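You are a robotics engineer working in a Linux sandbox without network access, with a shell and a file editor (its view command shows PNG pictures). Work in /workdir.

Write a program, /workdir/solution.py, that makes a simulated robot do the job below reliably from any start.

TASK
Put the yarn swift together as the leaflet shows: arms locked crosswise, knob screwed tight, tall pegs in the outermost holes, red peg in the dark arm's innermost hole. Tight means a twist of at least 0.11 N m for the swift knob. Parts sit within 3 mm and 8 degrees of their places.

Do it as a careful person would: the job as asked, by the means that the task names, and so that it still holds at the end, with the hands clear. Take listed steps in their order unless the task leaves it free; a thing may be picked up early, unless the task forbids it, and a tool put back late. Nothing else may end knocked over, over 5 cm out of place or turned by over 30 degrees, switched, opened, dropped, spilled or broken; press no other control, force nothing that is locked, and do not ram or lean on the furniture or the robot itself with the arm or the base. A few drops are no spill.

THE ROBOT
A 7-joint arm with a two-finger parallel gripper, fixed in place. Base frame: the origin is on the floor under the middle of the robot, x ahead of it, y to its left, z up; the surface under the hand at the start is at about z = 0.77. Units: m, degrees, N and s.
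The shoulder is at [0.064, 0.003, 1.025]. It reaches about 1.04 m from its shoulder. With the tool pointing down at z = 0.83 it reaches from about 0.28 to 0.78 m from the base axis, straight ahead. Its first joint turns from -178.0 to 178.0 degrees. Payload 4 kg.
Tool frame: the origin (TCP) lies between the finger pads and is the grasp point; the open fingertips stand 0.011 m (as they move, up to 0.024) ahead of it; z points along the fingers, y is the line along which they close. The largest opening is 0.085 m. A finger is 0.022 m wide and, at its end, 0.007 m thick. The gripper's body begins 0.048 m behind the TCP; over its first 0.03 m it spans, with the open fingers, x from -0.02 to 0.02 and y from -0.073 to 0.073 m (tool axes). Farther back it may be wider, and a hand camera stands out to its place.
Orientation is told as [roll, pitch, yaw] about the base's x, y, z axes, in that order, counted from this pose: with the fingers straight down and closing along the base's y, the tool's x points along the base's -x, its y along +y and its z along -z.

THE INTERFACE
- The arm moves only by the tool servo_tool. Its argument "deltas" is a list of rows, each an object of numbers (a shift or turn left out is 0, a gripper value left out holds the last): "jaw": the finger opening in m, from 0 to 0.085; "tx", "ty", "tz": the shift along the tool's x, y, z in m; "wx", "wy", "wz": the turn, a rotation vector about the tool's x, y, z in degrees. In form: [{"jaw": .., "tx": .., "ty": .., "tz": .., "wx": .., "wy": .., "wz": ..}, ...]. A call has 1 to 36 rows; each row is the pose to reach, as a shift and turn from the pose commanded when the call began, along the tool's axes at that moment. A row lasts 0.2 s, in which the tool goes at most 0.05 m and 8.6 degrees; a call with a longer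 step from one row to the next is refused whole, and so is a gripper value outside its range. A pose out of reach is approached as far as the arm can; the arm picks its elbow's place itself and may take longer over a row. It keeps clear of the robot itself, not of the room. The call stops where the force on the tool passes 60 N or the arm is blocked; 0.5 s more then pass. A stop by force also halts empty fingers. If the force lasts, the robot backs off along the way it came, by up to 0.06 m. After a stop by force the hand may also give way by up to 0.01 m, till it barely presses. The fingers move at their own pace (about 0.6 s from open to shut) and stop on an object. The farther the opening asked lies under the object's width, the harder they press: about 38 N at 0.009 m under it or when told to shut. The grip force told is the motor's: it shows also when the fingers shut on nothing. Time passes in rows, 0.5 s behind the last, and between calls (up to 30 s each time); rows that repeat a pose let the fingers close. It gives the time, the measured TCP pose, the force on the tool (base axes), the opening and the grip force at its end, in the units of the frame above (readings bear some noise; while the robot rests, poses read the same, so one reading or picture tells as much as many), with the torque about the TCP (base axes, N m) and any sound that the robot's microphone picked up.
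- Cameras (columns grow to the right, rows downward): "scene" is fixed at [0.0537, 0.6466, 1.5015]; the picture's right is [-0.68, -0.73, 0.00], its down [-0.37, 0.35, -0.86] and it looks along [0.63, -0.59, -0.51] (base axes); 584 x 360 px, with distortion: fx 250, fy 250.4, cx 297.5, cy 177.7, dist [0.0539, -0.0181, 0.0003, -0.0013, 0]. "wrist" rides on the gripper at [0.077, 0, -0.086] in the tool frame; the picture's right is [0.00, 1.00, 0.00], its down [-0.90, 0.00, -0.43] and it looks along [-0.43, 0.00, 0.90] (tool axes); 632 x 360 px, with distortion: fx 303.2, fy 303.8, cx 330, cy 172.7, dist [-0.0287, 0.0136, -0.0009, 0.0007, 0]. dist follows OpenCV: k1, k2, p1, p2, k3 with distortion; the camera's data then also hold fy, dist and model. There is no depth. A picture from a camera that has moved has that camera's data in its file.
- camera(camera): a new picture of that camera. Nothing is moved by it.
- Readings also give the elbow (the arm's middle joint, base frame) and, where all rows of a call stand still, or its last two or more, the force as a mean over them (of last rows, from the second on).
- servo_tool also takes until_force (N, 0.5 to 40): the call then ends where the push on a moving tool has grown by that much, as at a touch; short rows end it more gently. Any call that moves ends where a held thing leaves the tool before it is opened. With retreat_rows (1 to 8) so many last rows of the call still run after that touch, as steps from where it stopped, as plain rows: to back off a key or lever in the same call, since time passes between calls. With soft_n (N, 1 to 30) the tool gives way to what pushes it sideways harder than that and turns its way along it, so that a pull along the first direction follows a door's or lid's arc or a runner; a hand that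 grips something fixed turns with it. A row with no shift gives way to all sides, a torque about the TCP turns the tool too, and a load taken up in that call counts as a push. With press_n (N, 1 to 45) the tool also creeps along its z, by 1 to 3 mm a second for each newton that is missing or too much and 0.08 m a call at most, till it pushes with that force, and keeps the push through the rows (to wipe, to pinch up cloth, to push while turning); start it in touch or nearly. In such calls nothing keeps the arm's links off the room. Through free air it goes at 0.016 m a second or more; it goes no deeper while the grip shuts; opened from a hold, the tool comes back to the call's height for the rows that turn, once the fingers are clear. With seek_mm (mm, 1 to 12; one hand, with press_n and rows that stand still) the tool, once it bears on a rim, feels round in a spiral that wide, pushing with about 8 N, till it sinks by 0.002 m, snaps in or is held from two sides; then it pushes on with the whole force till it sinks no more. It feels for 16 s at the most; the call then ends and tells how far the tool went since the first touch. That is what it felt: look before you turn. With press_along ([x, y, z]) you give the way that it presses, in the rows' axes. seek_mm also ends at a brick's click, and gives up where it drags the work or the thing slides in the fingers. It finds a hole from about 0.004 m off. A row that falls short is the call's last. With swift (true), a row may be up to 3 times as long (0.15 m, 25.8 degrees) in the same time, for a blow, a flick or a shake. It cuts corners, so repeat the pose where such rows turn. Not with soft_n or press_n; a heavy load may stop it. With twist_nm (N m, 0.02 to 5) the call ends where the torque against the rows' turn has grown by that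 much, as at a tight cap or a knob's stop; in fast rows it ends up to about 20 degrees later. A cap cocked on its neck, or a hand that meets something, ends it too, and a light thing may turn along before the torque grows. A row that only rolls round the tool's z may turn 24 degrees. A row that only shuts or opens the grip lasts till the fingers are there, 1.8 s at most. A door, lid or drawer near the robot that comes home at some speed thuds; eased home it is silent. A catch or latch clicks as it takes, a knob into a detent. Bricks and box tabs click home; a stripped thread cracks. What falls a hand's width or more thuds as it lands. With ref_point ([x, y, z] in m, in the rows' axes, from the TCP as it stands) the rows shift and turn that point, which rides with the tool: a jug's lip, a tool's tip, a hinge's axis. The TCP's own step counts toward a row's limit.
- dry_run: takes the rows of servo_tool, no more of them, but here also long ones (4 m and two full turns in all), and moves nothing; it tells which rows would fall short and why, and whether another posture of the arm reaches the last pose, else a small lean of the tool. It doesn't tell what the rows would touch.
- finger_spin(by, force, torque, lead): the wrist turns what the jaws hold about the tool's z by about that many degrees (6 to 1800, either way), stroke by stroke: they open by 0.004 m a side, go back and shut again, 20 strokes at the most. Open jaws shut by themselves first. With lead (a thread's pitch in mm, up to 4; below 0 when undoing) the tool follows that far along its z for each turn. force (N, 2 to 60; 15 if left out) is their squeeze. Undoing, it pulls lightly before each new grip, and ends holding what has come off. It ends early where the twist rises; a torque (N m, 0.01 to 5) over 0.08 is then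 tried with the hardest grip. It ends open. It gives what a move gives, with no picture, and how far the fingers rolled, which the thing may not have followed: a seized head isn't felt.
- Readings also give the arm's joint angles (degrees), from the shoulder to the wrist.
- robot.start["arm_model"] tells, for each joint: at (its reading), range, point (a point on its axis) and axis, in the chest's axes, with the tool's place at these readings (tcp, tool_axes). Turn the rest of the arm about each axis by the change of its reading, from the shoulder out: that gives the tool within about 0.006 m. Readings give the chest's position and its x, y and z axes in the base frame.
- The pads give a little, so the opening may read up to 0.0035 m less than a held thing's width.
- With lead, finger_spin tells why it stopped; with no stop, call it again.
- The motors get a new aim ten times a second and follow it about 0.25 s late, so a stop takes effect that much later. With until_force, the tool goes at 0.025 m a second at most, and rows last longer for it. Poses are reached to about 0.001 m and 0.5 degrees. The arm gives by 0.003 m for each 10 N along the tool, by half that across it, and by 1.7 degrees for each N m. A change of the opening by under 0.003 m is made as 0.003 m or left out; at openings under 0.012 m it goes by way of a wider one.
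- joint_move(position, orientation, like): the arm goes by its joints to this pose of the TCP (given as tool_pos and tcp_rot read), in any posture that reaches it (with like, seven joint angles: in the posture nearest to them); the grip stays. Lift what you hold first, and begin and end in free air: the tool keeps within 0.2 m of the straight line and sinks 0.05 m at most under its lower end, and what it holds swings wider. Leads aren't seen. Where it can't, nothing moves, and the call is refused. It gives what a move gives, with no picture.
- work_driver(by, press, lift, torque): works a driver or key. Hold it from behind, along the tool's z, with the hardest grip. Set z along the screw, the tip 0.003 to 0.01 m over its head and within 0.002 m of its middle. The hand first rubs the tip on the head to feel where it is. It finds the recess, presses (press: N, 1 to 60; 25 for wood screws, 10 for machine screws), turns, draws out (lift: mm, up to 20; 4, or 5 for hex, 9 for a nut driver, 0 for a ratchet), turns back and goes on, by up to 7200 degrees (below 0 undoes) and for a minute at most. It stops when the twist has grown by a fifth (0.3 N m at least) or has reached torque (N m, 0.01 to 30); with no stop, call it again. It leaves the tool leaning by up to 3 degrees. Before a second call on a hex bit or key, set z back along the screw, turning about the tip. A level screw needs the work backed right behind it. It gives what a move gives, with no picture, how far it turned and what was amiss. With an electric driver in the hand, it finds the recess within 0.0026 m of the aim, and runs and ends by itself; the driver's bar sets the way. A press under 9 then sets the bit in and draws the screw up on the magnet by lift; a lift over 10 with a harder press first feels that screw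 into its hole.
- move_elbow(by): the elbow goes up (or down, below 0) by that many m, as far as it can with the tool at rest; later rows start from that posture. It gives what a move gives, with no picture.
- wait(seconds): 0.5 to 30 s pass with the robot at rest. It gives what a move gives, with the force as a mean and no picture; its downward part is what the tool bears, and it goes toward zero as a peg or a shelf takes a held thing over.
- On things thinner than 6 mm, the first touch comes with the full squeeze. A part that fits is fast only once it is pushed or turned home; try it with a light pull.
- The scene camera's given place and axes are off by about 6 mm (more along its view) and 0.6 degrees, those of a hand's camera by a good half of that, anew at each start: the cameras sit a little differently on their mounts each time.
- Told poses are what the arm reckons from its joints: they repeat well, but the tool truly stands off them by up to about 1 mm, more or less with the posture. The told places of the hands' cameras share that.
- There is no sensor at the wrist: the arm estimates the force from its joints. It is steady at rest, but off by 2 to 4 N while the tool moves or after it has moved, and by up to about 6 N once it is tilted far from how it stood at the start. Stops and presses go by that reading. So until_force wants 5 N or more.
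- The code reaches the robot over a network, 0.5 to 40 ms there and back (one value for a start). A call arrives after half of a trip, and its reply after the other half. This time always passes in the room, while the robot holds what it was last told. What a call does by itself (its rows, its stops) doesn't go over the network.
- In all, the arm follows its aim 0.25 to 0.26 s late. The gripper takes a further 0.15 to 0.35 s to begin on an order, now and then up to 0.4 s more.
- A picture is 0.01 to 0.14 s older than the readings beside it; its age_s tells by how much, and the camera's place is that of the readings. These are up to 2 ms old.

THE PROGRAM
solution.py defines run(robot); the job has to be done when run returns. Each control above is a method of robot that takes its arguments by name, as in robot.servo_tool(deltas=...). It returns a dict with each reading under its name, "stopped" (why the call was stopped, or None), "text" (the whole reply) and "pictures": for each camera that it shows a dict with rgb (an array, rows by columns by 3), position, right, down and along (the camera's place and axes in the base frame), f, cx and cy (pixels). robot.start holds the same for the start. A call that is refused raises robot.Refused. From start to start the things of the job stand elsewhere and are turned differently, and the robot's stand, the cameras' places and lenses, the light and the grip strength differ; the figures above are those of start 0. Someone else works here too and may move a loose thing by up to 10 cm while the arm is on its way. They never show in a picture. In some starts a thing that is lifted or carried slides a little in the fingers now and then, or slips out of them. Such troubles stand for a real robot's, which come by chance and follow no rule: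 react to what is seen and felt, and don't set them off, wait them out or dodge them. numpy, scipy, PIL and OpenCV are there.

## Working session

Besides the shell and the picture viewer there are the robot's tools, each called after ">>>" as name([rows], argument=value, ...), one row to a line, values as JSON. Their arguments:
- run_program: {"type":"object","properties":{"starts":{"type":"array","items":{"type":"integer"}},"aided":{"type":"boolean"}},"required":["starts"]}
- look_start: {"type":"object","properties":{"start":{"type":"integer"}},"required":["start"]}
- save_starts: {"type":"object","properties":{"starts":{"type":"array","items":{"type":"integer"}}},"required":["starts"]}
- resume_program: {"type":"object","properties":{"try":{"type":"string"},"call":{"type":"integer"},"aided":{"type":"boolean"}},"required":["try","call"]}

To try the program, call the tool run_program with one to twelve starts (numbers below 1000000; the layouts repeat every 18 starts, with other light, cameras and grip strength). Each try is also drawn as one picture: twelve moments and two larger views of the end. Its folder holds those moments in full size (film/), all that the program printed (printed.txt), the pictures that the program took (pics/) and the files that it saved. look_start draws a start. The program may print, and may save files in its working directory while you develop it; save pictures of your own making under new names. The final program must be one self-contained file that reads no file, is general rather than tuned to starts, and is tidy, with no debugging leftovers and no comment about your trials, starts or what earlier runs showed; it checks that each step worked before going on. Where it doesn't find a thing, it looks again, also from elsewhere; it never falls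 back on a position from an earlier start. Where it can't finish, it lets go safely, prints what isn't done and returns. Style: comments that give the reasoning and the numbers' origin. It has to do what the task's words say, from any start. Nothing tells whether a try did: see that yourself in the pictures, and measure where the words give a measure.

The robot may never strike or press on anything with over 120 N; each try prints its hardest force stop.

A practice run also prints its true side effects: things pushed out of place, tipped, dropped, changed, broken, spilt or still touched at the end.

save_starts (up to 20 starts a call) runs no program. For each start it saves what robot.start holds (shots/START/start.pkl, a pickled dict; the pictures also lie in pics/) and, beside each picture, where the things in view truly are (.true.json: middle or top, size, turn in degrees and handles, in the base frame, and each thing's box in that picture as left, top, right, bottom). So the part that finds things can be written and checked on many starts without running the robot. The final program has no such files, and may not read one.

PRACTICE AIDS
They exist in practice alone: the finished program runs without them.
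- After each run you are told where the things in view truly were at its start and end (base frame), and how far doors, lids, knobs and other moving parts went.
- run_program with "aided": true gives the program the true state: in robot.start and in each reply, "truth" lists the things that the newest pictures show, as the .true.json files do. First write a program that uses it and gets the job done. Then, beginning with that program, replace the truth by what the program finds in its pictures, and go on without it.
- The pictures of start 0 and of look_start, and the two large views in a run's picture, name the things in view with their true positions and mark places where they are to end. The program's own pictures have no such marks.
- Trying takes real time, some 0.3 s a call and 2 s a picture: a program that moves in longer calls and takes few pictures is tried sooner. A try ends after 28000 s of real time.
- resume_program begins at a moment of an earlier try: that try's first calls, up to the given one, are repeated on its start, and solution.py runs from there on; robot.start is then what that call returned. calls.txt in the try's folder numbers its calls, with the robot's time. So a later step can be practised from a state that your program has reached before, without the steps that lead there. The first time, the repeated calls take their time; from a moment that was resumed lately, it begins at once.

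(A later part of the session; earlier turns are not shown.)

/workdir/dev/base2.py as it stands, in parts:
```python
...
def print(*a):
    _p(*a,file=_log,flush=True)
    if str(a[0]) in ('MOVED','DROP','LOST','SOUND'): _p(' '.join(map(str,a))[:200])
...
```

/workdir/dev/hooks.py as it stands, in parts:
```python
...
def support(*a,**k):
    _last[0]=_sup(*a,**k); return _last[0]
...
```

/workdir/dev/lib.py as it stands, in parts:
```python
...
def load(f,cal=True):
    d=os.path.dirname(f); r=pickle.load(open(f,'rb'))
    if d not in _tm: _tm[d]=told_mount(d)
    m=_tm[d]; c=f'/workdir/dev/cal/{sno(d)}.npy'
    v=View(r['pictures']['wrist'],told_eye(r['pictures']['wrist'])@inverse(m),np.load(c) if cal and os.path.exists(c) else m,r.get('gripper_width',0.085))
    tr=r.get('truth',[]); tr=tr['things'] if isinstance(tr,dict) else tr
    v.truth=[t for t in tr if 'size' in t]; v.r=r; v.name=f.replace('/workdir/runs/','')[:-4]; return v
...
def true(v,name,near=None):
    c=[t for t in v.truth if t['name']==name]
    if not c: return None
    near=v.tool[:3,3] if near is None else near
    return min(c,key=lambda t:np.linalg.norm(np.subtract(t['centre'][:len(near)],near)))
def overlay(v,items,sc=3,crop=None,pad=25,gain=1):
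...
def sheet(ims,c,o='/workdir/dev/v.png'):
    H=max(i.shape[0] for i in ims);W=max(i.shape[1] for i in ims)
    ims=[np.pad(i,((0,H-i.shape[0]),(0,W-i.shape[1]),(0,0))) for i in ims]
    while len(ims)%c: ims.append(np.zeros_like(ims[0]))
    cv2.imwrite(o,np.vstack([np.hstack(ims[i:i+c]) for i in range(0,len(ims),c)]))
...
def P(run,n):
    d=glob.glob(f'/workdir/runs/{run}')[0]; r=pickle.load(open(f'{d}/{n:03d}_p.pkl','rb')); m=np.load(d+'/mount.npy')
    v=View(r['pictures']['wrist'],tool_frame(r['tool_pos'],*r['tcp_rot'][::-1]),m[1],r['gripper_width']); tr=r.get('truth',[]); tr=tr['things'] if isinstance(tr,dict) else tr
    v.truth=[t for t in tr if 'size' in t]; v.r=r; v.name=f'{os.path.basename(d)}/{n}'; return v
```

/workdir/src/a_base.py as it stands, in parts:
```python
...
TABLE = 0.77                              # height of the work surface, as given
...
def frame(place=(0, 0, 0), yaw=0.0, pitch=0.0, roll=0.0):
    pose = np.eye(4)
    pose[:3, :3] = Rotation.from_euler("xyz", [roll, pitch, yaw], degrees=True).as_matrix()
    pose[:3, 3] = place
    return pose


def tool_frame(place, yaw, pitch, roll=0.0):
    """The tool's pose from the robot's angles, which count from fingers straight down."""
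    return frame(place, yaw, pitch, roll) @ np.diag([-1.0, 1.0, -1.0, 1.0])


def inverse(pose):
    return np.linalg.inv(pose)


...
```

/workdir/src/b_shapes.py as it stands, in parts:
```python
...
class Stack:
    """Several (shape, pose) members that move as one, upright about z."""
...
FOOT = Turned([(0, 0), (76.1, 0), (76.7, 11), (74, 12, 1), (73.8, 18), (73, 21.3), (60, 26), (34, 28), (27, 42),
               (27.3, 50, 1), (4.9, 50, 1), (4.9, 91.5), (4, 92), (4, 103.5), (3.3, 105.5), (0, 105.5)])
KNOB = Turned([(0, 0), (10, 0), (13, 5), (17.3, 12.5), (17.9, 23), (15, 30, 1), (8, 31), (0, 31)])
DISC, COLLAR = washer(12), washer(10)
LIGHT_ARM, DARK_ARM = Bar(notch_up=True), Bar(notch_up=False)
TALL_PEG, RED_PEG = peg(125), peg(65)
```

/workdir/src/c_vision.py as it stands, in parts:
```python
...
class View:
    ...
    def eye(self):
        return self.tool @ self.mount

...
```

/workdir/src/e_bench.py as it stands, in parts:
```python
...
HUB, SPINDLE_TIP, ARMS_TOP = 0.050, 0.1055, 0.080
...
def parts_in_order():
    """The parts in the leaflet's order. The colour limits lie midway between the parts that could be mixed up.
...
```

>>> run_program(starts=[4,5,6,7,8,9,10,11], aided=true)

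```text
start 4: the program ran to its end; ended at 574 s after 215 calls; force stops 0; side effects: none; picture: runs/020_start4/film.png
truly, at the start (base frame, m): swift foot middle [0.639, 0.046, 0.823], turned -161.0 degrees; brass bearing disc middle [0.635, 0.329, 0.802], turned -90.0 degrees; light swift arm middle [0.637, -0.398, 0.799], turned -5.0 degrees; dark swift arm middle [0.644, -0.333, 0.799], turned -5.0 degrees; white collar middle [0.635, 0.241, 0.801], turned -90.0 degrees; tall swift peg middle [0.492, 0.36, 0.842], turned -90.0 degrees; tall swift peg middle [0.492, 0.31, 0.842], turned -90.0 degrees; tall swift peg middle [0.492, 0.26, 0.842], turned -90.0 degrees; tall swift peg middle [0.492, 0.21, 0.842], turned -90.0 degrees; short red peg middle [0.56, 0.345, 0.812], turned -90.0 degrees; swift knob middle [0.56, 0.265, 0.811], turned -90.0 degrees; peg board middle [0.58, 0.285, 0.783], turned -90.0 degrees
truly, at the end (base frame, m): swift foot middle [0.639, 0.046, 0.823], turned -162.0 degrees; brass bearing disc middle [0.64, 0.046, 0.826], turned -27.0 degrees; light swift arm middle [0.64, 0.046, 0.841], turned 58.0 degrees; dark swift arm middle [0.639, 0.046, 0.841], turned -31.0 degrees; white collar middle [0.639, 0.046, 0.855], turned -91.0 degrees; tall swift peg middle [0.46, 0.154, 0.895], turned -114.0 degrees; tall swift peg middle [0.75, 0.224, 0.895], turned -124.0 degrees; tall swift peg middle [0.53, -0.133, 0.895], turned -25.0 degrees; tall swift peg middle [0.819, -0.063, 0.895], turned 149.0 degrees; short red peg middle [0.562, 0.092, 0.865], turned -141.0 degrees; swift knob middle [0.639, 0.046, 0.877], turned -71.0 degrees; peg board middle [0.58, 0.285, 0.783], turned -90.0 degrees
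The swift is put together.

start 5: the program ran to its end; ended at 575 s after 208 calls; force stops 0; side effects: none; picture: runs/020_start5/film.png
truly, at the start (base frame, m): swift foot middle [0.644, 0.081, 0.823], turned -144.0 degrees; brass bearing disc middle [0.625, 0.45, 0.802], turned -84.0 degrees; light swift arm middle [0.743, -0.328, 0.799], turned 14.0 degrees; dark swift arm middle [0.727, -0.264, 0.799], turned 14.0 degrees; white collar middle [0.635, 0.363, 0.801], turned -84.0 degrees; tall swift peg middle [0.48, 0.465, 0.842], turned -84.0 degrees; tall swift peg middle [0.485, 0.415, 0.842], turned -84.0 degrees; tall swift peg middle [0.491, 0.365, 0.842], turned -84.0 degrees; tall swift peg middle [0.497, 0.316, 0.842], turned -84.0 degrees; short red peg middle [0.549, 0.457, 0.812], turned -84.0 degrees; swift knob middle [0.558, 0.378, 0.811], turned -84.0 degrees; peg board middle [0.576, 0.4, 0.783], turned -84.0 degrees
truly, at the end (base frame, m): swift foot middle [0.644, 0.081, 0.823], turned -144.0 degrees; brass bearing disc middle [0.625, 0.45, 0.802], turned -84.0 degrees; light swift arm middle [0.743, -0.328, 0.799], turned 14.0 degrees; dark swift arm middle [0.727, -0.264, 0.799], turned 14.0 degrees; white collar middle [0.635, 0.363, 0.801], turned -84.0 degrees; tall swift peg middle [0.48, 0.465, 0.842], turned -84.0 degrees; tall swift peg middle [0.485, 0.415, 0.842], turned -84.0 degrees; tall swift peg middle [0.491, 0.365, 0.842], turned -84.0 degrees; tall swift peg middle [0.497, 0.316, 0.842], turned -84.0 degrees; short red peg middle [0.549, 0.457, 0.812], turned -84.0 degrees; swift knob middle [0.558, 0.378, 0.811], turned -84.0 degrees; peg board middle [0.576, 0.4, 0.783], turned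 -84.0 degrees
Setback: the arm was stopped on its way.
Setback: the arm was stopped on its way.
Setback: the arm was stopped on its way.
Setback: the arm was stopped on its way.
Setback: the arm was stopped on its way.
Setback: the arm was stopped on its way.

start 6: the program ran to its end; ended at 588 s after 228 calls; force stops 0; side effects: none; picture: runs/020_start6/film.png
truly, at the start (base frame, m): swift foot middle [0.533, 0.096, 0.823], turned -21.0 degrees; brass bearing disc middle [0.584, 0.372, 0.802], turned -91.0 degrees; light swift arm middle [0.599, -0.386, 0.799], turned -7.0 degrees; dark swift arm middle [0.607, -0.32, 0.799], turned -7.0 degrees; white collar middle [0.584, 0.284, 0.801], turned -91.0 degrees; tall swift peg middle [0.442, 0.404, 0.842], turned -91.0 degrees; tall swift peg middle [0.441, 0.354, 0.842], turned -91.0 degrees; tall swift peg middle [0.441, 0.304, 0.842], turned -91.0 degrees; tall swift peg middle [0.44, 0.254, 0.842], turned -91.0 degrees; short red peg middle [0.509, 0.389, 0.812], turned -91.0 degrees; swift knob middle [0.509, 0.309, 0.811], turned -91.0 degrees; peg board middle [0.529, 0.329, 0.783], turned -91.0 degrees; checked napkin middle [0.819, 0.365, 0.807], its own corners [[0.9, 0.27, 0.783], [0.746, 0.405, 0.775], [0.858, 0.447, 0.775], [0.88, 0.422, 0.775]], 23% lying open
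truly, at the end (base frame, m): swift foot middle [0.533, 0.097, 0.823], turned -25.0 degrees; light swift arm middle [0.533, 0.096, 0.841], turned 47.0 degrees; dark swift arm middle [0.533, 0.096, 0.841], turned -43.0 degrees; white collar middle [0.533, 0.097, 0.855], turned -44.0 degrees; tall swift peg middle [0.381, 0.241, 0.895], turned -97.0 degrees; tall swift peg middle [0.677, 0.249, 0.895], turned -86.0 degrees; tall swift peg middle [0.39, -0.057, 0.895], turned -4.0 degrees; tall swift peg middle [0.686, -0.048, 0.895], turned 79.0 degrees; short red peg middle [0.468, 0.158, 0.865], turned -166.0 degrees; swift knob middle [0.533, 0.097, 0.877], turned -63.0 degrees; peg board middle [0.529, 0.328, 0.783], turned -90.0 degrees
Setback: the foot is no longer where it was.
The swift is put together.

start 7: the program ran to its end; ended at 745 s after 297 calls; force stops 0; side effects: none; picture: runs/020_start7/film.png
truly, at the start (base frame, m): swift foot middle [0.506, 0.003, 0.823], turned -23.0 degrees; brass bearing disc middle [0.529, 0.378, 0.802], turned -81.0 degrees; light swift arm middle [0.579, -0.393, 0.799], turned 7.0 degrees; dark swift arm middle [0.571, -0.328, 0.799], turned 7.0 degrees; white collar middle [0.543, 0.291, 0.801], turned -81.0 degrees; tall swift peg middle [0.383, 0.387, 0.842], turned -81.0 degrees; tall swift peg middle [0.391, 0.338, 0.842], turned -81.0 degrees; tall swift peg middle [0.398, 0.288, 0.842], turned -81.0 degrees; tall swift peg middle [0.406, 0.239, 0.842], turned -81.0 degrees; short red peg middle [0.453, 0.382, 0.812], turned -81.0 degrees; swift knob middle [0.465, 0.303, 0.811], turned -81.0 degrees; peg board middle [0.482, 0.326, 0.783], turned -81.0 degrees
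truly, at the end (base frame, m): swift foot middle [0.514, -0.054, 0.823], turned -23.0 degrees; light swift arm middle [0.514, -0.054, 0.841], turned 46.0 degrees; dark swift arm middle [0.514, -0.054, 0.841], turned -44.0 degrees; white collar middle [0.514, -0.054, 0.855], turned -106.0 degrees; tall swift peg middle [0.363, 0.091, 0.895], turned -106.0 degrees; tall swift peg middle [0.661, 0.096, 0.895], turned 63.0 degrees; tall swift peg middle [0.367, -0.204, 0.895], turned -27.0 degrees; tall swift peg middle [0.665, -0.2, 0.895], turned 54.0 degrees; short red peg middle [0.449, 0.008, 0.865], turned -169.0 degrees; swift knob middle [0.514, -0.054, 0.877], turned -94.0 degrees
Setback: the foot is no longer where it was.
Setback: the light arm slipped out of the fingers.
Setback: the knob did not go down to its seat.
The swift is put together.

start 8: the program ran to its end; ended at 584 s after 226 calls; force stops 0; side effects: none; picture: runs/020_start8/film.png
truly, at the start (base frame, m): swift foot middle [0.494, -0.032, 0.823], turned -128.0 degrees; brass bearing disc middle [0.522, 0.37, 0.802], turned -83.0 degrees; light swift arm middle [0.591, -0.385, 0.799], turned 6.0 degrees; dark swift arm middle [0.584, -0.319, 0.799], turned 6.0 degrees; white collar middle [0.533, 0.283, 0.801], turned -83.0 degrees; tall swift peg middle [0.377, 0.384, 0.842], turned -83.0 degrees; tall swift peg middle [0.383, 0.334, 0.842], turned -83.0 degrees; tall swift peg middle [0.389, 0.284, 0.842], turned -83.0 degrees; tall swift peg middle [0.395, 0.235, 0.842], turned -83.0 degrees; short red peg middle [0.446, 0.377, 0.812], turned -83.0 degrees; swift knob middle [0.456, 0.298, 0.811], turned -83.0 degrees; peg board middle [0.473, 0.32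, 0.783], turned -83.0 degrees; yarn swift leaflet middle [0.841, 0.001, 0.903], turned -98.0 degrees
truly, at the end (base frame, m): swift foot middle [0.494, -0.032, 0.823], turned -128.0 degrees; brass bearing disc middle [0.494, -0.032, 0.826], turned -53.0 degrees; light swift arm middle [0.494, -0.033, 0.841], turned 45.0 degrees; dark swift arm middle [0.494, -0.033, 0.841], turned -44.0 degrees; white collar middle [0.494, -0.033, 0.855], turned -108.0 degrees; tall swift peg middle [0.344, 0.114, 0.895], turned -109.0 degrees; tall swift peg middle [0.642, 0.117, 0.895], turned 61.0 degrees; tall swift peg middle [0.347, -0.182, 0.895], turned -29.0 degrees; tall swift peg middle [0.645, -0.18, 0.895], turned 41.0 degrees; short red peg middle [0.43, 0.03, 0.865], turned -159.0 degrees; swift knob middle [0.494, -0.032, 0.877], turned -95.0 degrees; peg board middle [0.473, 0.32, 0.783], turned -83.0 degrees
The swift is put together.

start 9: the program ran to its end; ended at 588 s after 229 calls; force stops 0; side effects: none; picture: runs/020_start9/film.png
truly, at the start (base frame, m): swift foot middle [0.44, 0.033, 0.823], turned -51.0 degrees; brass bearing disc middle [0.485, 0.429, 0.802], turned -90.0 degrees; light swift arm middle [0.611, -0.317, 0.799], turned 4.0 degrees; dark swift arm middle [0.606, -0.251, 0.799], turned 4.0 degrees; white collar middle [0.485, 0.341, 0.801], turned -90.0 degrees; tall swift peg middle [0.342, 0.46, 0.842], turned -90.0 degrees; tall swift peg middle [0.342, 0.41, 0.842], turned -90.0 degrees; tall swift peg middle [0.342, 0.36, 0.842], turned -90.0 degrees; tall swift peg middle [0.342, 0.31, 0.842], turned -90.0 degrees; short red peg middle [0.41, 0.445, 0.812], turned -90.0 degrees; swift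 knob middle [0.41, 0.365, 0.811], turned -90.0 degrees; yarn swift leaflet middle [0.803, 0.059, 0.903], turned -80.0 degrees; peg board middle [0.43, 0.385, 0.783], turned -90.0 degrees
truly, at the end (base frame, m): swift foot middle [0.44, 0.033, 0.823], turned -55.0 degrees; brass bearing disc middle [0.441, 0.032, 0.826], turned -124.0 degrees; light swift arm middle [0.44, 0.032, 0.841], turned 44.0 degrees; dark swift arm middle [0.44, 0.032, 0.841], turned -47.0 degrees; white collar middle [0.44, 0.033, 0.855], turned -88.0 degrees; tall swift peg middle [0.298, 0.186, 0.895], turned -104.0 degrees; tall swift peg middle [0.592, 0.177, 0.895], turned -30.0 degrees; tall swift peg middle [0.288, -0.112, 0.895], turned -31.0 degrees; tall swift peg middle [0.583, -0.122, 0.895], turned -17.0 degrees; short red peg middle [0.379, 0.098, 0.865], turned -172.0 degrees; swift knob middle [0.44, 0.033, 0.877], turned -106.0 degrees; arm rest board middle [0.608, -0.284, 0.78], turned -86.0 degrees
The swift is put together.

start 10: the program ran to its end; ended at 688 s after 263 calls; force stops 0; side effects: none; picture: runs/020_start10/film.png
truly, at the start (base frame, m): swift foot middle [0.527, -0.016, 0.823], turned 147.0 degrees; brass bearing disc middle [0.579, 0.376, 0.802], turned -89.0 degrees; light swift arm middle [0.605, -0.402, 0.799], turned 6.0 degrees; dark swift arm middle [0.599, -0.336, 0.799], turned 6.0 degrees; white collar middle [0.581, 0.288, 0.801], turned -89.0 degrees; tall swift peg middle [0.436, 0.405, 0.842], turned -89.0 degrees; tall swift peg middle [0.437, 0.355, 0.842], turned -89.0 degrees; tall swift peg middle [0.438, 0.305, 0.842], turned -89.0 degrees; tall swift peg middle [0.439, 0.255, 0.842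], turned -89.0 degrees; short red peg middle [0.504, 0.391, 0.811], turned -89.0 degrees; swift knob middle [0.506, 0.311, 0.811], turned -89.0 degrees
truly, at the end (base frame, m): swift foot middle [0.526, -0.017, 0.823], turned 147.0 degrees; light swift arm middle [0.527, -0.017, 0.841], turned -134.0 degrees; dark swift arm middle [0.527, -0.017, 0.841], turned -44.0 degrees; white collar middle [0.527, -0.016, 0.855], turned -113.0 degrees; tall swift peg middle [0.375, 0.129, 0.895], turned -116.0 degrees; tall swift peg middle [0.673, 0.133, 0.895], turned 73.0 degrees; tall swift peg middle [0.38, -0.167, 0.895], turned -37.0 degrees; tall swift peg middle [0.678, -0.162, 0.895], turned 52.0 degrees; short red peg middle [0.462, 0.046, 0.865], turned -166.0 degrees; swift knob middle [0.526, -0.017, 0.877], turned -92.0 degrees
Setback: the light arm slipped out of the fingers.
The swift is put together.

start 11: the program ran to its end; ended at 736 s after 270 calls; force stops 0; side effects: none; picture: runs/020_start11/film.png
truly, at the start (base frame, m): swift foot middle [0.642, 0.102, 0.823], turned -2.0 degrees; brass bearing disc middle [0.63, 0.439, 0.802], turned -88.0 degrees; light swift arm middle [0.638, -0.322, 0.799], turned -13.0 degrees; dark swift arm middle [0.653, -0.258, 0.799], turned -13.0 degrees; white collar middle [0.633, 0.351, 0.801], turned -88.0 degrees; tall swift peg middle [0.485, 0.464, 0.842], turned -88.0 degrees; tall swift peg middle [0.487, 0.415, 0.842], turned -88.0 degrees; tall swift peg middle [0.49, 0.365, 0.842], turned -88.0 degrees; tall swift peg middle [0.492, 0.315, 0.842], turned -88.0 degrees; short red peg middle [0.554, 0.452, 0.811], turned -88.0 degrees; swift knob middle [0.557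, 0.372, 0.811], turned -88.0 degrees; peg board middle [0.576, 0.393, 0.783], turned -88.0 degrees
truly, at the end (base frame, m): swift foot middle [0.642, 0.102, 0.823], turned -3.0 degrees; brass bearing disc middle [0.642, 0.102, 0.826], turned -49.0 degrees; light swift arm middle [0.643, 0.102, 0.841], turned 50.0 degrees; dark swift arm middle [0.642, 0.102, 0.841], turned -40.0 degrees; white collar middle [0.642, 0.102, 0.855], turned -87.0 degrees; tall swift peg middle [0.481, 0.236, 0.895], turned -45.0 degrees; tall swift peg middle [0.777, 0.263, 0.895], turned -152.0 degrees; tall swift peg middle [0.508, -0.059, 0.895], turned -25.0 degrees; tall swift peg middle [0.804, -0.032, 0.895], turned 126.0 degrees; short red peg middle [0.573, 0.159, 0.865], turned -162.0 degrees; swift knob middle [0.642, 0.102, 0.877], turned -88.0 degrees
Setback: the arm was stopped on its way.
Setback: the arm was stopped on its way.
The swift is put together.
```

```bash
cd /workdir; for k in 5 11 6 7 10; do echo == $k; grep -B3 "SETBACK" runs/020_start$k/log.txt | cut -c1-230 | head -24; done; grep RATTLE runs/020*/log.txt | cut -c1-150
```

```text
== 5
[ 130.7 c48 p20]   cand tall peg 2 0.14 0.56 [0.479, 0.465, 0.779] v2.6 | 0.52 [0.49, 0.365, 0.779] v2.7 | 0.52 [0.485, 0.415, 0.779] v2.6 err [-1.2 -0.1 -0.5] tilt 0.2/0
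[ 136.2 c49 p20]   at [0.46, 0.385, 1.0, 219.885, 26.882, 0.0]
[ 137.7 c51 p21] CALL servo_tool None [0.4536, 0.3915, 1.0003] [-1.0, 1.6, -0.4] 0.0853 ['out of reach, approached as far as the arm can: row 3 (row 3: joint 1 at its end (1 is at the shoulder); short by 0.02 m and 2.0 degrees)']
[ 137.7 c51 p21] SETBACK the arm was stopped on its way
--
[ 221.5 c79 p32]   cand tall peg 2 0.14 0.55 [0.479, 0.465, 0.779] v2.6 | 0.51 [0.491, 0.366, 0.779] v2.6 | 0.51 [0.485, 0.415, 0.779] v2.6 err [-0.9  0.1 -0.5] tilt 0.2/0
[ 226.6 c80 p32]   at [0.46, 0.385, 1.0, 219.873, 26.949, 0.0]
[ 228.1 c82 p33] CALL servo_tool None [0.4556, 0.3906, 1.0001] [-0.5, 1.4, 0.1] 0.0853 ['out of reach, approached as far as the arm can: row 3 (row 3: joint 1 at its end (1 is at the shoulder); short by 0.022 m and 2.0 degrees)']
[ 228.1 c82 p33] SETBACK the arm was stopped on its way
--
[ 309.8 c110 p44]   cand tall peg 2 0.14 0.56 [0.479, 0.465, 0.779] v2.6 | 0.52 [0.485, 0.415, 0.779] v2.6 | 0.51 [0.491, 0.366, 0.779] v2.7 err [-0.8  0.4 -0.5] tilt 0.1/0
[ 314.7 c111 p44]   at [0.46, 0.385, 1.0, 219.894, 27.019, 0.0]
[ 316.1 c113 p45] CALL servo_tool None [0.4554, 0.39, 0.9997] [-0.8, 0.7, 0.0] 0.0853 ['out of reach, approached as far as the arm can: row 3 (row 3: joint 1 at its end (1 is at the shoulder); short by 0.023 m and 2.0 degrees)']
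[ 316.1 c113 p45] SETBACK the arm was stopped on its way
--
[ 395.5 c141 p56]   cand tall peg 2 0.14 0.57 [0.479, 0.465, 0.779] v2.6 | 0.50 [0.485, 0.415, 0.779] v2.5 | 0.47 [0.49, 0.365, 0.779] v2.7 err [-1.1 -0.2 -0.5] tilt 0.2/0
[ 400.2 c142 p56]   at [0.461, 0.384, 1.0, 219.853, 26.891, 0.0]
[ 401.7 c144 p57] CALL servo_tool None [0.456, 0.3914, 1.0018] [-0.2, 2.0, 0.1] 0.0853 ['out of reach, approached as far as the arm can: row 3 (row 3: joint 1 at its end (1 is at the shoulder); short by 0.022 m and 2.0 degrees)']
[ 401.7 c144 p57] SETBACK the arm was stopped on its way
--
[ 481.8 c172 p68]   cand tall peg 2 0.14 0.55 [0.479, 0.465, 0.779] v2.6 | 0.54 [0.491, 0.366, 0.779] v2.6 | 0.49 [0.485, 0.415, 0.779] v2.6 err [-0.8  0.1 -0.5] tilt 0.2/0
[ 486.7 c173 p68]   at [0.46, 0.385, 1.0, 219.873, 26.947, 0.0]
[ 488.2 c175 p69] CALL servo_tool None [0.4539, 0.3913, 0.9999] [-0.7, 1.2, 0.7] 0.0853 ['out of reach, approached as far as the arm can: row 3 (row 3: joint 1 at its end (1 is at the shoulder); short by 0.02 m and 2.0 degrees)']
[ 488.2 c175 p69] SETBACK the arm was stopped on its way
== 11
[ 142.3 c52 p22]   at [0.595, 0.13, 0.85, 190.0, 16.0, 0.0]
[ 142.3 c53 p23]   follow brass disc 0.74 err [ -30.2 -307.1  -26. ] tilt 0.0/0 moved 1.2 -0.0
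[ 144.4 c54 p23] CALL servo_tool stopped in row 3: the force on the tool changed by as much as was asked; the commanded pose now lies on the row's line, as far along as the tool got [0.5954, 0.1312, 0.8318] [-3.9, 1.0, 2.7] 0.0695
[ 144.4 c54 p23] SETBACK the arm was stopped on its way
--
[ 625.3 c213 p79]   sits tall peg True 0.69 err [ 0.3 -1.   0.5] tilt 0.2/0 off nominal [-0.2 -0.6  0. ]
[ 625.3 c213 p79] PICK tall peg [0.485, 0.463, 0.779]
[ 627.1 c214 p79] CALL servo_tool None [0.7749, 0.2606, 1.0069] [0.4, -0.7, 2.1] 0.0345 ['out of reach, approached as far as the arm can: row 4 (row 4: joint 4 at its end (1 is at the shoulder); short by 0.002 m and 3.0 degrees)']
[ 627.1 c214 p79] SETBACK the arm was stopped on its way
== 6
[ 451.7 c142 p51] PUT tall peg
[ 458.8 c144 p51]   at [0.691, -0.038, 0.982, 248.609, -18.199, -0.051]
[ 458.8 c145 p52]   grip tall peg 0.66 err [-0.9 -0.   0.2] tilt 0.4/0 w 0.0155 in tool [27.4 -0.  93.4]
[ 458.8 c145 p52] SETBACK the foot is no longer where it was
== 7
[  25.6 c9 p2]   at [0.468, -0.04, 1.0, 175.129, 22.0, 0.0]
[  27.8 c11 p3]   at [0.466, 0.052, 1.0, 186.395, 22.0, 0.0]
[  27.8 c12 p4]   cand foot 2 0.14 0.75 [0.506, 0.006, 0.77] v2.5 err [-0.2  3.1 -0.2] tilt 0.0/0
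[  42.7 c22 p9] SETBACK the foot is no longer where it was
--
[ 215.3 c96 p38]   follow light arm 0.85 err [-0.5 -1.   0. ] tilt 0.0/0 yaw -0.1 moved 0.8 -0.1
[ 218.6 c98 p39]   follow light arm 0.83 err [-0.8 -1.   0. ] tilt 0.0/0 yaw -0.1 moved 0.4 0.0
[ 221.5 c100 p39] CALL servo_tool stopped in row 4: the held thing left the tool; the commanded pose is now the measured one [0.544, -0.3982, 0.8546] [0.7, 0.4, 0.3] 0.0 ['stopped in row 4: the held thing left the tool; the comman
[ 221.5 c100 p39] SETBACK the light arm slipped out of the fingers
--
[ 401.1 c187 p73]   grip knob 0.59 err [ 1.2 -0.3  0.1] tilt 0.2/1 w 0.0361 in tool [ 1.8  0.2 29.6]
[ 401.1 c187 p73]   follow foot 0.79 err [-0.2 -0.5 -0.2] tilt 0.0/0 moved 0.3 0.0
[ 403.2 c188 p73] CALL servo_tool stopped in row 5: the force on the tool changed by as much as was asked; the commanded pose now lies on the row's line, as far along as the tool got [0.5124, -0.0535, 0.9051] [-0.4, -0.2, 1.3] 0.0
[ 403.2 c188 p73] SETBACK the knob did not go down to its seat
== 10
[ 173.1 c69 p28]   follow light arm 0.86 err [ 0.3 -0.2  0. ] tilt 0.0/0 yaw -0.4 moved 0.2 0.0
[ 176.3 c71 p29]   follow light arm 0.81 err [ 0.4 -0.1  0. ] tilt 0.0/0 yaw -0.4 moved 0.1 0.0
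[ 179.1 c73 p29] CALL servo_tool stopped in row 4: the held thing left the tool; the commanded pose is now the measured one [0.5691, -0.4054, 0.8552] [-1.5, 0.2, -0.8] 0.0 ['stopped in row 4: the held thing left the tool; the comm
[ 179.1 c73 p29] SETBACK the light arm slipped out of the fingers
runs/020_start10/log.txt:[ 687.7 c263 p99] RATTLE 34 0 9 []
runs/020_start11/log.txt:[ 736.1 c270 p103] RATTLE 0 0 6 []
runs/020_start4/log.txt:[ 573.9 c215 p81] RATTLE 137951 10720 20 []
runs/020_start6/log.txt:[ 587.8 c228 p86] RATTLE 173133 60785 25 []
runs/020_start7/log.txt:[ 745.3 c297 p112] RATTLE 34998 0 12 []
runs/020_start8/log.txt:[ 583.5 c226 p84] RATTLE 4 0 8 []
runs/020_start9/log.txt:[ 587.8 c229 p87] RATTLE 70863 60 21 []
```

```bash
cd /workdir/dev && cat > d1.py <<'E'
from lib import *
for k,ns in ((5,range(0,34)),(11,range(74,82))):
  for n in ns:
    r=pickle.load(open(f'/workdir/runs/020_start{k}/{n:03d}_p.pkl','rb')); print(k,n,np.round(r['tool_pos'],2),np.round(r['tcp_rot']),np.round(r['joint angles']).astype(int))
E
python d1.py; grep -n "cand brass\|cand foot" ../runs/020_start11/log.txt | cut -c1-220; grep -A12 "slipped" ../runs/020_start7/log.txt | cut -c1-200 | head -30
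```

```text
5 0 [ 0.5  -0.29  1.12] [  0.  22. 150.] [-22  14  16  82  -7  64   9]
5 1 [ 0.58 -0.    1.12] [  0.  22. 180.] [ 1 12  1 83  0 63  0]
5 2 [0.49 0.31 1.12] [   0.   22. -148.] [ 26  15 -14  81   7  63  -8]
5 3 [0.6  0.03 1.  ] [  -0.   24. -177.] [ 2 18 -1 98  0 39  0]
5 4 [0.59 0.12 1.  ] [   0.   24. -168.] [11 19 -4 98  3 40 -4]
5 5 [0.64 0.09 1.  ] [   0.    0. -172.] [ 8 41 -2 55  1 84 -1]
5 6 [0.64 0.09 0.93] [  -0.   18. -172.] [ 7 32 -2 88  2 42 -2]
5 7 [0.64 0.09 0.93] [ 0. -0. 78.] [ 20  45  26  64 -19  75 -99]
5 8 [0.64 0.09 0.93] [   0.    0. -172.] [ 8 44  0 64  0 72  0]
5 9 [0.64 0.09 0.92] [  0.   0. -62.] [ -4  46 -26  64  19  74  98]
5 10 [ 0.5  -0.29  1.12] [  0.  22. 150.] [-28  14   8  81  -4  64   7]
5 11 [ 0.58 -0.    1.12] [   0.   22. -180.] [-5 13 -6 82  2 63 -1]
5 12 [0.49 0.31 1.12] [   0.   22. -148.] [ 21  15 -20  80   9  64 -10]
5 13 [0.6  0.03 1.  ] [  -0.   24. -177.] [-2 19 -6 98  4 40 -4]
5 14 [0.59 0.12 1.  ] [   0.   24. -168.] [ 7 19 -9 98  6 40 -7]
5 15 [0.51 0.32 1.  ] [   0.   43. -148.] [ 40  14   3 117  26   6 -29]
5 16 [0.46 0.38 1.  ] [   0.   43. -140.] [ 48  15   3 116  27   7 -31]
5 17 [ 0.53 -0.28  1.  ] [  0.  45. 153.] [120 -15 151 120  40   3 -32]
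5 18 [ 0.56 -0.21  1.  ] [  0.  45. 160.] [131 -14 155 121  41   2 -34]
5 19 [0.52 0.3  1.  ] [   0.   28. -150.] [170 -27 121 103  45  42 -40]
5 20 [0.47 0.37 1.  ] [   0.   28. -142.] [175 -33 110 102  55  48 -48]
5 21 [0.46 0.38 1.  ] [  -0.   27. -140.] [175 -39 101 100  62  57 -52]
5 22 [ 0.5  -0.29  1.12] [ -0.  22. 150.] [ 99 -50  72  82  65  92 -42]
5 23 [0.58 0.   1.12] [  -0.   22. -180.] [130 -45  76  84  60  89 -44]
5 24 [0.49 0.31 1.12] [   0.   22. -148.] [167 -42  81  82  58  86 -44]
5 25 [0.6  0.03 1.  ] [   0.   24. -177.] [133 -53  84 100  72  74 -54]
5 26 [0.59 0.12 1.  ] [   0.   24. -168.] [143 -52  85  99  71  74 -55]
5 27 [0.51 0.32 1.  ] [   0.   43. -148.] [160 -48  87 118  96  59 -81]
5 28 [0.46 0.38 1.  ] [   0.   43. -141.] [169 -48  88 118  96  59 -82]
5 29 [ 0.53 -0.28  1.  ] [  0.  45. 153.] [ 92 -60  77 121 100  67 -74]
5 30 [ 0.56 -0.21  1.  ] [  0.  45. 160.] [100 -59  77 122 100  67 -75]
5 31 [0.52 0.3  1.  ] [   0.   28. -150.] [163 -52  85 103  76  72 -61]
5 32 [0.47 0.37 1.  ] [   0.   28. -142.] [173 -52  86 102  77  71 -62]
5 33 [0.46 0.38 1.  ] [  -0.   27. -140.] [175 -52  86 100  75  72 -60]
11 74 [0.49 0.41 0.95] [  0. -18. 100.] [  36   37    2   74  -19   62 -107]
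11 75 [0.49 0.41 0.88] [  0. -18. 100.] [  35   42   -1   80  -20   52 -104]
11 76 [0.78 0.26 0.98] [  0. -18.  40.] [  21   58   19   26  -24   80 -153]
11 77 [0.78 0.26 0.95] [ -0. -18.  40.] [  22   58   18   33  -24   74 -151]
11 78 [0.78 0.26 0.93] [  0. -18.  40.] [  22   58   18   36  -25   71 -150]
11 79 [0.78 0.26 1.01] [  0. -18.  40.] [  20   60   18   19  -25   86 -154]
11 80 [ 0.5  -0.29  1.12] [  0.  22. 150.] [-25  14  13  81  -6  64   8]
11 81 [0.58 0.   1.12] [   0.   22. -180.] [-1 13 -2 83  1 63  0]
5:[  19.5 c8 p2]   cand foot 3 0.6 0.74 [0.64, 0.105, 0.77] v2.7 err [-1.9  3.4 -0.2] tilt 0.0/0
8:[  27.2 c12 p4]   cand foot 2 0.14 0.82 [0.64, 0.104, 0.77] v2.5 err [-2.2  2.  -0.2] tilt 0.0/0
14:[  58.5 c30 p12]   cand foot 3 0.6 0.66 [0.641, 0.101, 0.77] v2.7 err [-1.4 -1.3 -0.2] tilt 0.0/0
17:[  66.4 c34 p14]   cand foot 2 0.14 0.81 [0.641, 0.101, 0.77] v2.5 err [-0.7 -0.9 -0.2] tilt 0.0/0
18:[  66.4 c34 p14]   cand brass disc 3 0.6 0.85 [0.591, 0.096, 0.77] v1.7 | 0.82 [0.629, 0.439, 0.796] v2.0 | 0.77 [0.595, 0.076, 0.77] v1.3 err [ -38.5 -343.5  -26. ] tilt 0.0/0
19:[  66.4 c34 p14]   cand brass disc 2 0.14 0.80 [0.6, 0.131, 0.77] v1.0 | 0.75 [0.59, 0.102, 0.77] v1.6 | 0.70 [0.69, 0.083, 0.77] v2.2 err [ -30.4 -308.2  -26. ] tilt 0.0/0
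50:[ 161.9 c63 p26]   cand foot 3 0.6 0.68 [0.642, 0.101, 0.77] v2.6 err [-0.4 -1.2 -0.2] tilt 0.0/0
53:[ 169.7 c67 p28]   cand foot 2 0.14 0.81 [0.641, 0.101, 0.77] v2.5 err [-0.8 -1.2 -0.2] tilt 0.0/0
54:[ 169.7 c67 p28]   cand brass disc 3 0.6 0.82 [0.629, 0.438, 0.796] v2.0 | 0.80 [0.596, 0.076, 0.77] v1.3 | 0.79 [0.591, 0.096, 0.77] v1.6 err [-1.1 -0.7  0. ] tilt 0.0/0
57:[ 176.8 c71 p30]   cand brass disc 2 0.14 0.86 [0.629, 0.438, 0.796] v2.8 | 0.57 [0.641, 0.445, 0.77] v2.8 err [-0.8 -0.7  0. ] tilt 0.0/0
183:[ 643.6 c223 p82]   cand foot 3 0.6 0.64 [0.642, 0.102, 0.77] v2.3 err [-0.4 -0.5 -0.2] tilt 0.0/0
186:[ 664.2 c227 p84]   cand foot 2 0.14 0.76 [0.642, 0.101, 0.77] v2.2 err [-0.2 -0.7 -0.2] tilt 0.0/0
[ 221.5 c100 p39] SETBACK the light arm slipped out of the fingers
[ 229.1 c103 p39]   at [0.502, -0.29, 1.12, 150.0, 22.0, 0.0]
[ 232.7 c105 p40]   at [0.58, 0.0, 1.12, 180.0, 22.0, 0.0]
[ 236.2 c107 p41]   at [0.492, 0.307, 1.12, 212.0, 22.0, 0.0]
[ 236.2 c108 p42]   cand foot 3 0.6 0.76 [0.514, -0.053, 0.77] v1.7 err [ 0.2  0.6 -0.2] tilt 0.0/0
[ 243.6 c110 p42]   at [0.47, -0.095, 1.0, 168.547, 22.0, 0.0]
[ 245.7 c112 p43]   at [0.479, -0.003, 1.0, 179.595, 22.0, 0.0]
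[ 245.7 c113 p44]   cand foot 2 0.14 0.83 [0.514, -0.054, 0.77] v2.2 err [ 0.3 -0.3 -0.2] tilt 0.0/0
[ 245.7 c113 p44]   cand light arm 3 0.6 0.76 [0.578, -0.391, 0.79] v2.8 err [0.5 0.4 0. ] tilt 0.0/0 yaw 0.1
[ 262.7 c114 p44]   at [0.472, -0.371, 1.0, 141.825, 31.849, -0.0]
[ 264.6 c116 p45]   at [0.52, -0.3, 1.0, 150.028, 31.849, 0.0]
[ 264.6 c117 p46]   cand light arm 2 0.14 0.81 [0.578, -0.391, 0.79] v2.8 err [ 0.8 -0.4  0. ] tilt 0.0/0 yaw 0.1
[ 264.6 c117 p46]   cand dark arm 3 0.6 0.68 [0.571, -0.327, 0.79] v1.4 | 0.44 [0.63, -0.32, 0.79] v1.4 | 0.36 [0.511, -0.335, 0.79] v1.4 err [-0.2  0.7  0. ] tilt 0.0/0 yaw 0.0
```

```bash
cd /workdir/dev && grep -h "follow foot" ../runs/020*/log.txt ../runs/019*/log.txt | awk '{for(i=1;i<=NF;i++) if($i=="foot") print $(i+1)}' | sort -n | head -12 | tr '\n' ' '; sed -n '/c142 p51/,/c150/p' ../runs/020_start6/log.txt | cut -c1-200 | head; cat > d2.py <<'E'
from lib import *
v=P('020_start6',52); t=true(v,'swift foot'); la=true(v,'light swift arm'); print(t,la)
parts=parts_in_order(); mem=[(FOOT,np.eye(4)),(DISC,frame([0,0,HUB])),(LIGHT_ARM,frame([0,0,.062])),(DARK_ARM,frame([0,0,.062],90)),(COLLAR,frame([0,0,.08])),(KNOB,frame([0,0,.0915]))]
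S=Stack(mem); pose=frame([.533,.0965,TABLE],47); v.load=[(TALL_PEG,frame([.0274,0,.0934],0,0,0)@inverse(tool_frame([0,0,0],0,-18)) )]
v.load=[]
print(support([v],S,pose)); w=P('020_start7',39+1)
sheet([overlay(v,[(S,pose)],sc=2)],1)
E
python d2.py
```

```text
0.21 0.45 0.45 0.48 0.55 0.57 0.57 0.58 0.58 0.58 0.59 0.59 [ 451.7 c142 p51] PUT tall peg
[ 458.8 c144 p51]   at [0.691, -0.038, 0.982, 248.609, -18.199, -0.051]
[ 458.8 c145 p52]   grip tall peg 0.66 err [-0.9 -0.   0.2] tilt 0.4/0 w 0.0155 in tool [27.4 -0.  93.4]
[ 458.8 c145 p52] SETBACK the foot is no longer where it was
[ 458.8 c145 p52]   follow foot 0.21 err [-0.5 -0.3 -0.2] tilt 0.0/0 moved 0.0 0.0
[ 463.8 c147 p52]   at [0.504, 0.149, 1.09, 248.604, 0.0, 0.0]
[ 463.8 c148 p53]   grip tall peg 0.67 err [-0.1 -0.2 -0. ] tilt 19.1/18 w 0.0155 in tool [27.6  0.1 93.3]
[ 466.1 c149 p53]   at [0.589, 0.116, 1.09, 248.604, 0.0, 0.0]
[ 466.1 c150 p54]   grip tall peg 0.49 err [-0.8 -0.4 -0.6] tilt 19.0/18 w 0.0155 in tool [27.4 -0.  93.3]
{'name': 'swift foot', 'centre': [0.533, 0.097, 0.823], 'size': [0.154, 0.154, 0.105], 'yaw': -25.0, 'tilt': 0, 'foot_top_z': [0.77, 0.875]} {'name': 'light swift arm', 'centre': [0.533, 0.096, 0.841], 'size': [0.46, 0.032, 0.018], 'yaw': 47.0, 'tilt': 0, 'foot_top_z': [0.832, 0.85]}
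0.6430285308156777
```

View /workdir/dev/v.png

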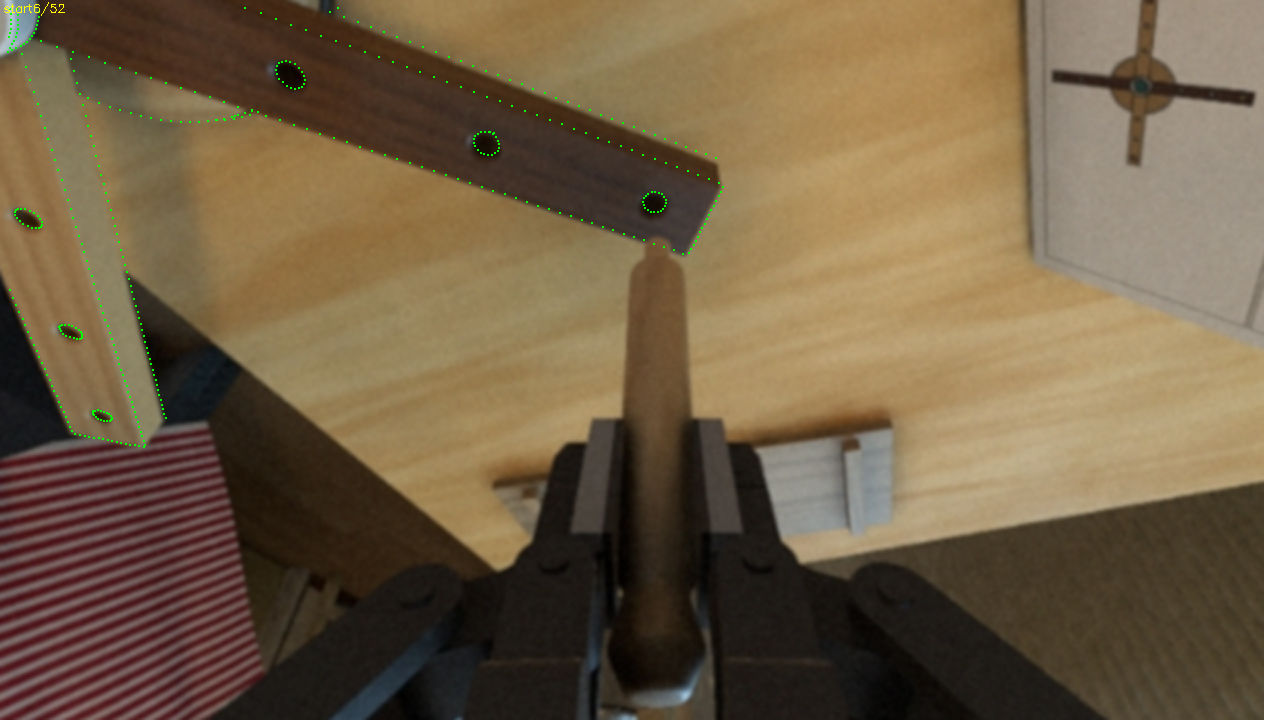

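```bash
cd /workdir && grep -n "cross\|follow foot\|finger_spin\|cand foot\|sits.*arm" runs/020_start6/log.txt | cut -c1-170 | sed -n '8,40p'; cd dev; python - <<'E'
from lib import *
for n in (46,47,48,49,50,51,52):
    v=P('020_start6',n); print(n,[(t['name'][:6],t['yaw']) for t in v.truth if 'swift arm' in t['name'] or 'foot' in t['name']])
E
grep -h "sits.*arm" ../runs/020*/log.txt | awk '{print $0}' | sed 's/.*sits//' | cut -c1-22 | sort | head -8
```

```text
62:[ 184.2 c77 p30]   follow foot 0.72 err [-0.7  0.1 -0.2] tilt 0.0/0 moved 0.0 -0.0
64:[ 186.0 c79 p31]   follow foot 0.63 err [-0.5 -0.1 -0.2] tilt 0.0/0 moved 0.3 0.0
65:[ 189.7 c81 p32]   sits light arm True 0.72 err [-0.4  0.2 -0.2] tilt 0.3/0 yaw -0.1 off nominal [0.1 0.3 0. ]
66:[ 192.8 c84 p33]   sits light arm True 0.76 err [-0.2  0.  -0. ] tilt 0.3/0 yaw 0.0 off nominal [0.3 0.1 0. ]
74:[ 208.3 c93 p36]   follow foot 0.78 err [-0.3  0.2 -0.2] tilt 0.0/0 moved 0.3 -0.0
76:[ 210.0 c95 p37]   follow foot 0.77 err [-0.2  0.3 -0.2] tilt 0.0/0 moved 0.2 0.0
77:[ 213.8 c97 p38]   sits dark arm True 0.66 err [-0.6  0.3 -1.7] tilt 0.8/1 yaw -0.1 off nominal [-0.3 -0.1  0. ]
78:[ 216.7 c100 p39]   sits dark arm True 0.76 err [-0.4  0.2 -0. ] tilt 0.1/0 yaw -0.1 off nominal [-0.1 -0.2  0. ]
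86:[ 229.5 c108 p42]   follow foot 0.75 err [-0.4 -0.4 -0.2] tilt 0.0/0 moved 0.8 -0.2
88:[ 231.5 c110 p43]   follow foot 0.80 err [-0.4 -0.2 -0.2] tilt 0.0/0 moved 0.2 -0.1
97:[ 250.7 c122 p47]   follow foot 0.79 err [-0.2 -0.4 -0.2] tilt 0.0/0 moved 0.2 0.0
99:[ 252.5 c124 p48]   follow foot 0.78 err [-0.3 -0.1 -0.2] tilt 0.0/0 moved 0.3 -0.0
100:[ 322.6 c128 p48] CALL finger_spin None [0.5329, 0.0961, 0.8971] [0.4, -0.7, 3.6] 0.0515 ['fingers rolled: 930.0', 'strokes: 6']
101:[ 383.5 c130 p48] CALL finger_spin None [0.5327, 0.0965, 0.893] [-0.8, -1.1, 2.0] 0.0515 ['fingers rolled: 720.0', 'strokes: 5']
102:[ 438.1 c132 p48] CALL finger_spin the twist at the wrist rose to the torque asked for [0.5324, 0.0965, 0.8914] [-0.5, 0.9, 1.3] 0.0515 ['fingers rolled: 502.0', 'str
104:[ 440.4 c135 p49]   follow foot 0.45 err [-0.5 -0.3 -0.2] tilt 0.0/0 moved 0.8 -1.1
115:[ 458.8 c145 p52]   follow foot 0.21 err [-0.5 -0.3 -0.2] tilt 0.0/0 moved 0.0 0.0
120:[ 466.1 c150 p54]   cand foot 2 0.14 0.74 [0.533, 0.096, 0.77] v1.9 err [-0.  -0.8 -0.2] tilt 0.0/0
124:[ 479.7 c152 p55]   follow foot 0.80 err [-0.  -0.8 -0.2] tilt 0.0/0 moved 0.0 0.2
126:[ 481.4 c154 p56]   follow foot 0.79 err [-0.  -0.8 -0.2] tilt 0.0/0 moved 0.0 -0.1
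136:[ 505.8 c168 p61]   follow foot 0.73 err [-0.  -0.8 -0.2] tilt 0.0/0 moved 0.0 0.0
138:[ 507.4 c170 p62]   follow foot 0.71 err [-0.  -0.8 -0.2] tilt 0.0/0 moved 0.0 -0.0
148:[ 527.8 c183 p67]   follow foot 0.78 err [-0.  -0.8 -0.2] tilt 0.0/0 moved 0.0 -0.0
150:[ 529.5 c185 p68]   follow foot 0.77 err [-0.  -0.8 -0.2] tilt 0.0/0 moved 0.0 0.1
160:[ 550.8 c199 p73]   follow foot 0.73 err [-0.  -0.8 -0.2] tilt 0.0/0 moved 0.0 0.3
162:[ 552.6 c201 p74]   follow foot 0.67 err [-0.  -0.8 -0.2] tilt 0.0/0 moved 0.0 0.0
172:[ 571.4 c214 p79]   follow foot 0.70 err [-0.  -0.8 -0.2] tilt 0.0/0 moved 0.0 -0.4
174:[ 573.2 c216 p80]   follow foot 0.68 err [-0.  -0.8 -0.2] tilt 0.0/0 moved 0.0 -0.0
179:[ 584.9 c225 p84]   follow foot 0.72 err [-0.2 -0.5 -0.2] tilt 0.0/0 moved 0.3 -0.1
46 [('swift ', -21.0), ('light ', 50.0), ('dark s', -40.0)]
47 [('swift ', -21.0), ('light ', 50.0), ('dark s', -40.0)]
48 [('swift ', -21.0), ('light ', 50.0), ('dark s', -40.0)]
49 [('swift ', -25.0), ('light ', 47.0), ('dark s', -43.0)]
50 [('swift ', -25.0), ('light ', 47.0), ('dark s', -43.0)]
51 [('swift ', -25.0), ('light ', 47.0), ('dark s', -43.0)]
52 [('swift ', -25.0), ('light ', 47.0), ('dark s', -43.0)]
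 dark arm True 0.62 er
 dark arm True 0.66 er
 dark arm True 0.66 er
 dark arm True 0.68 er
 dark arm True 0.68 er
 dark arm True 0.70 er
 dark arm True 0.72 er
 dark arm True 0.73 er
```

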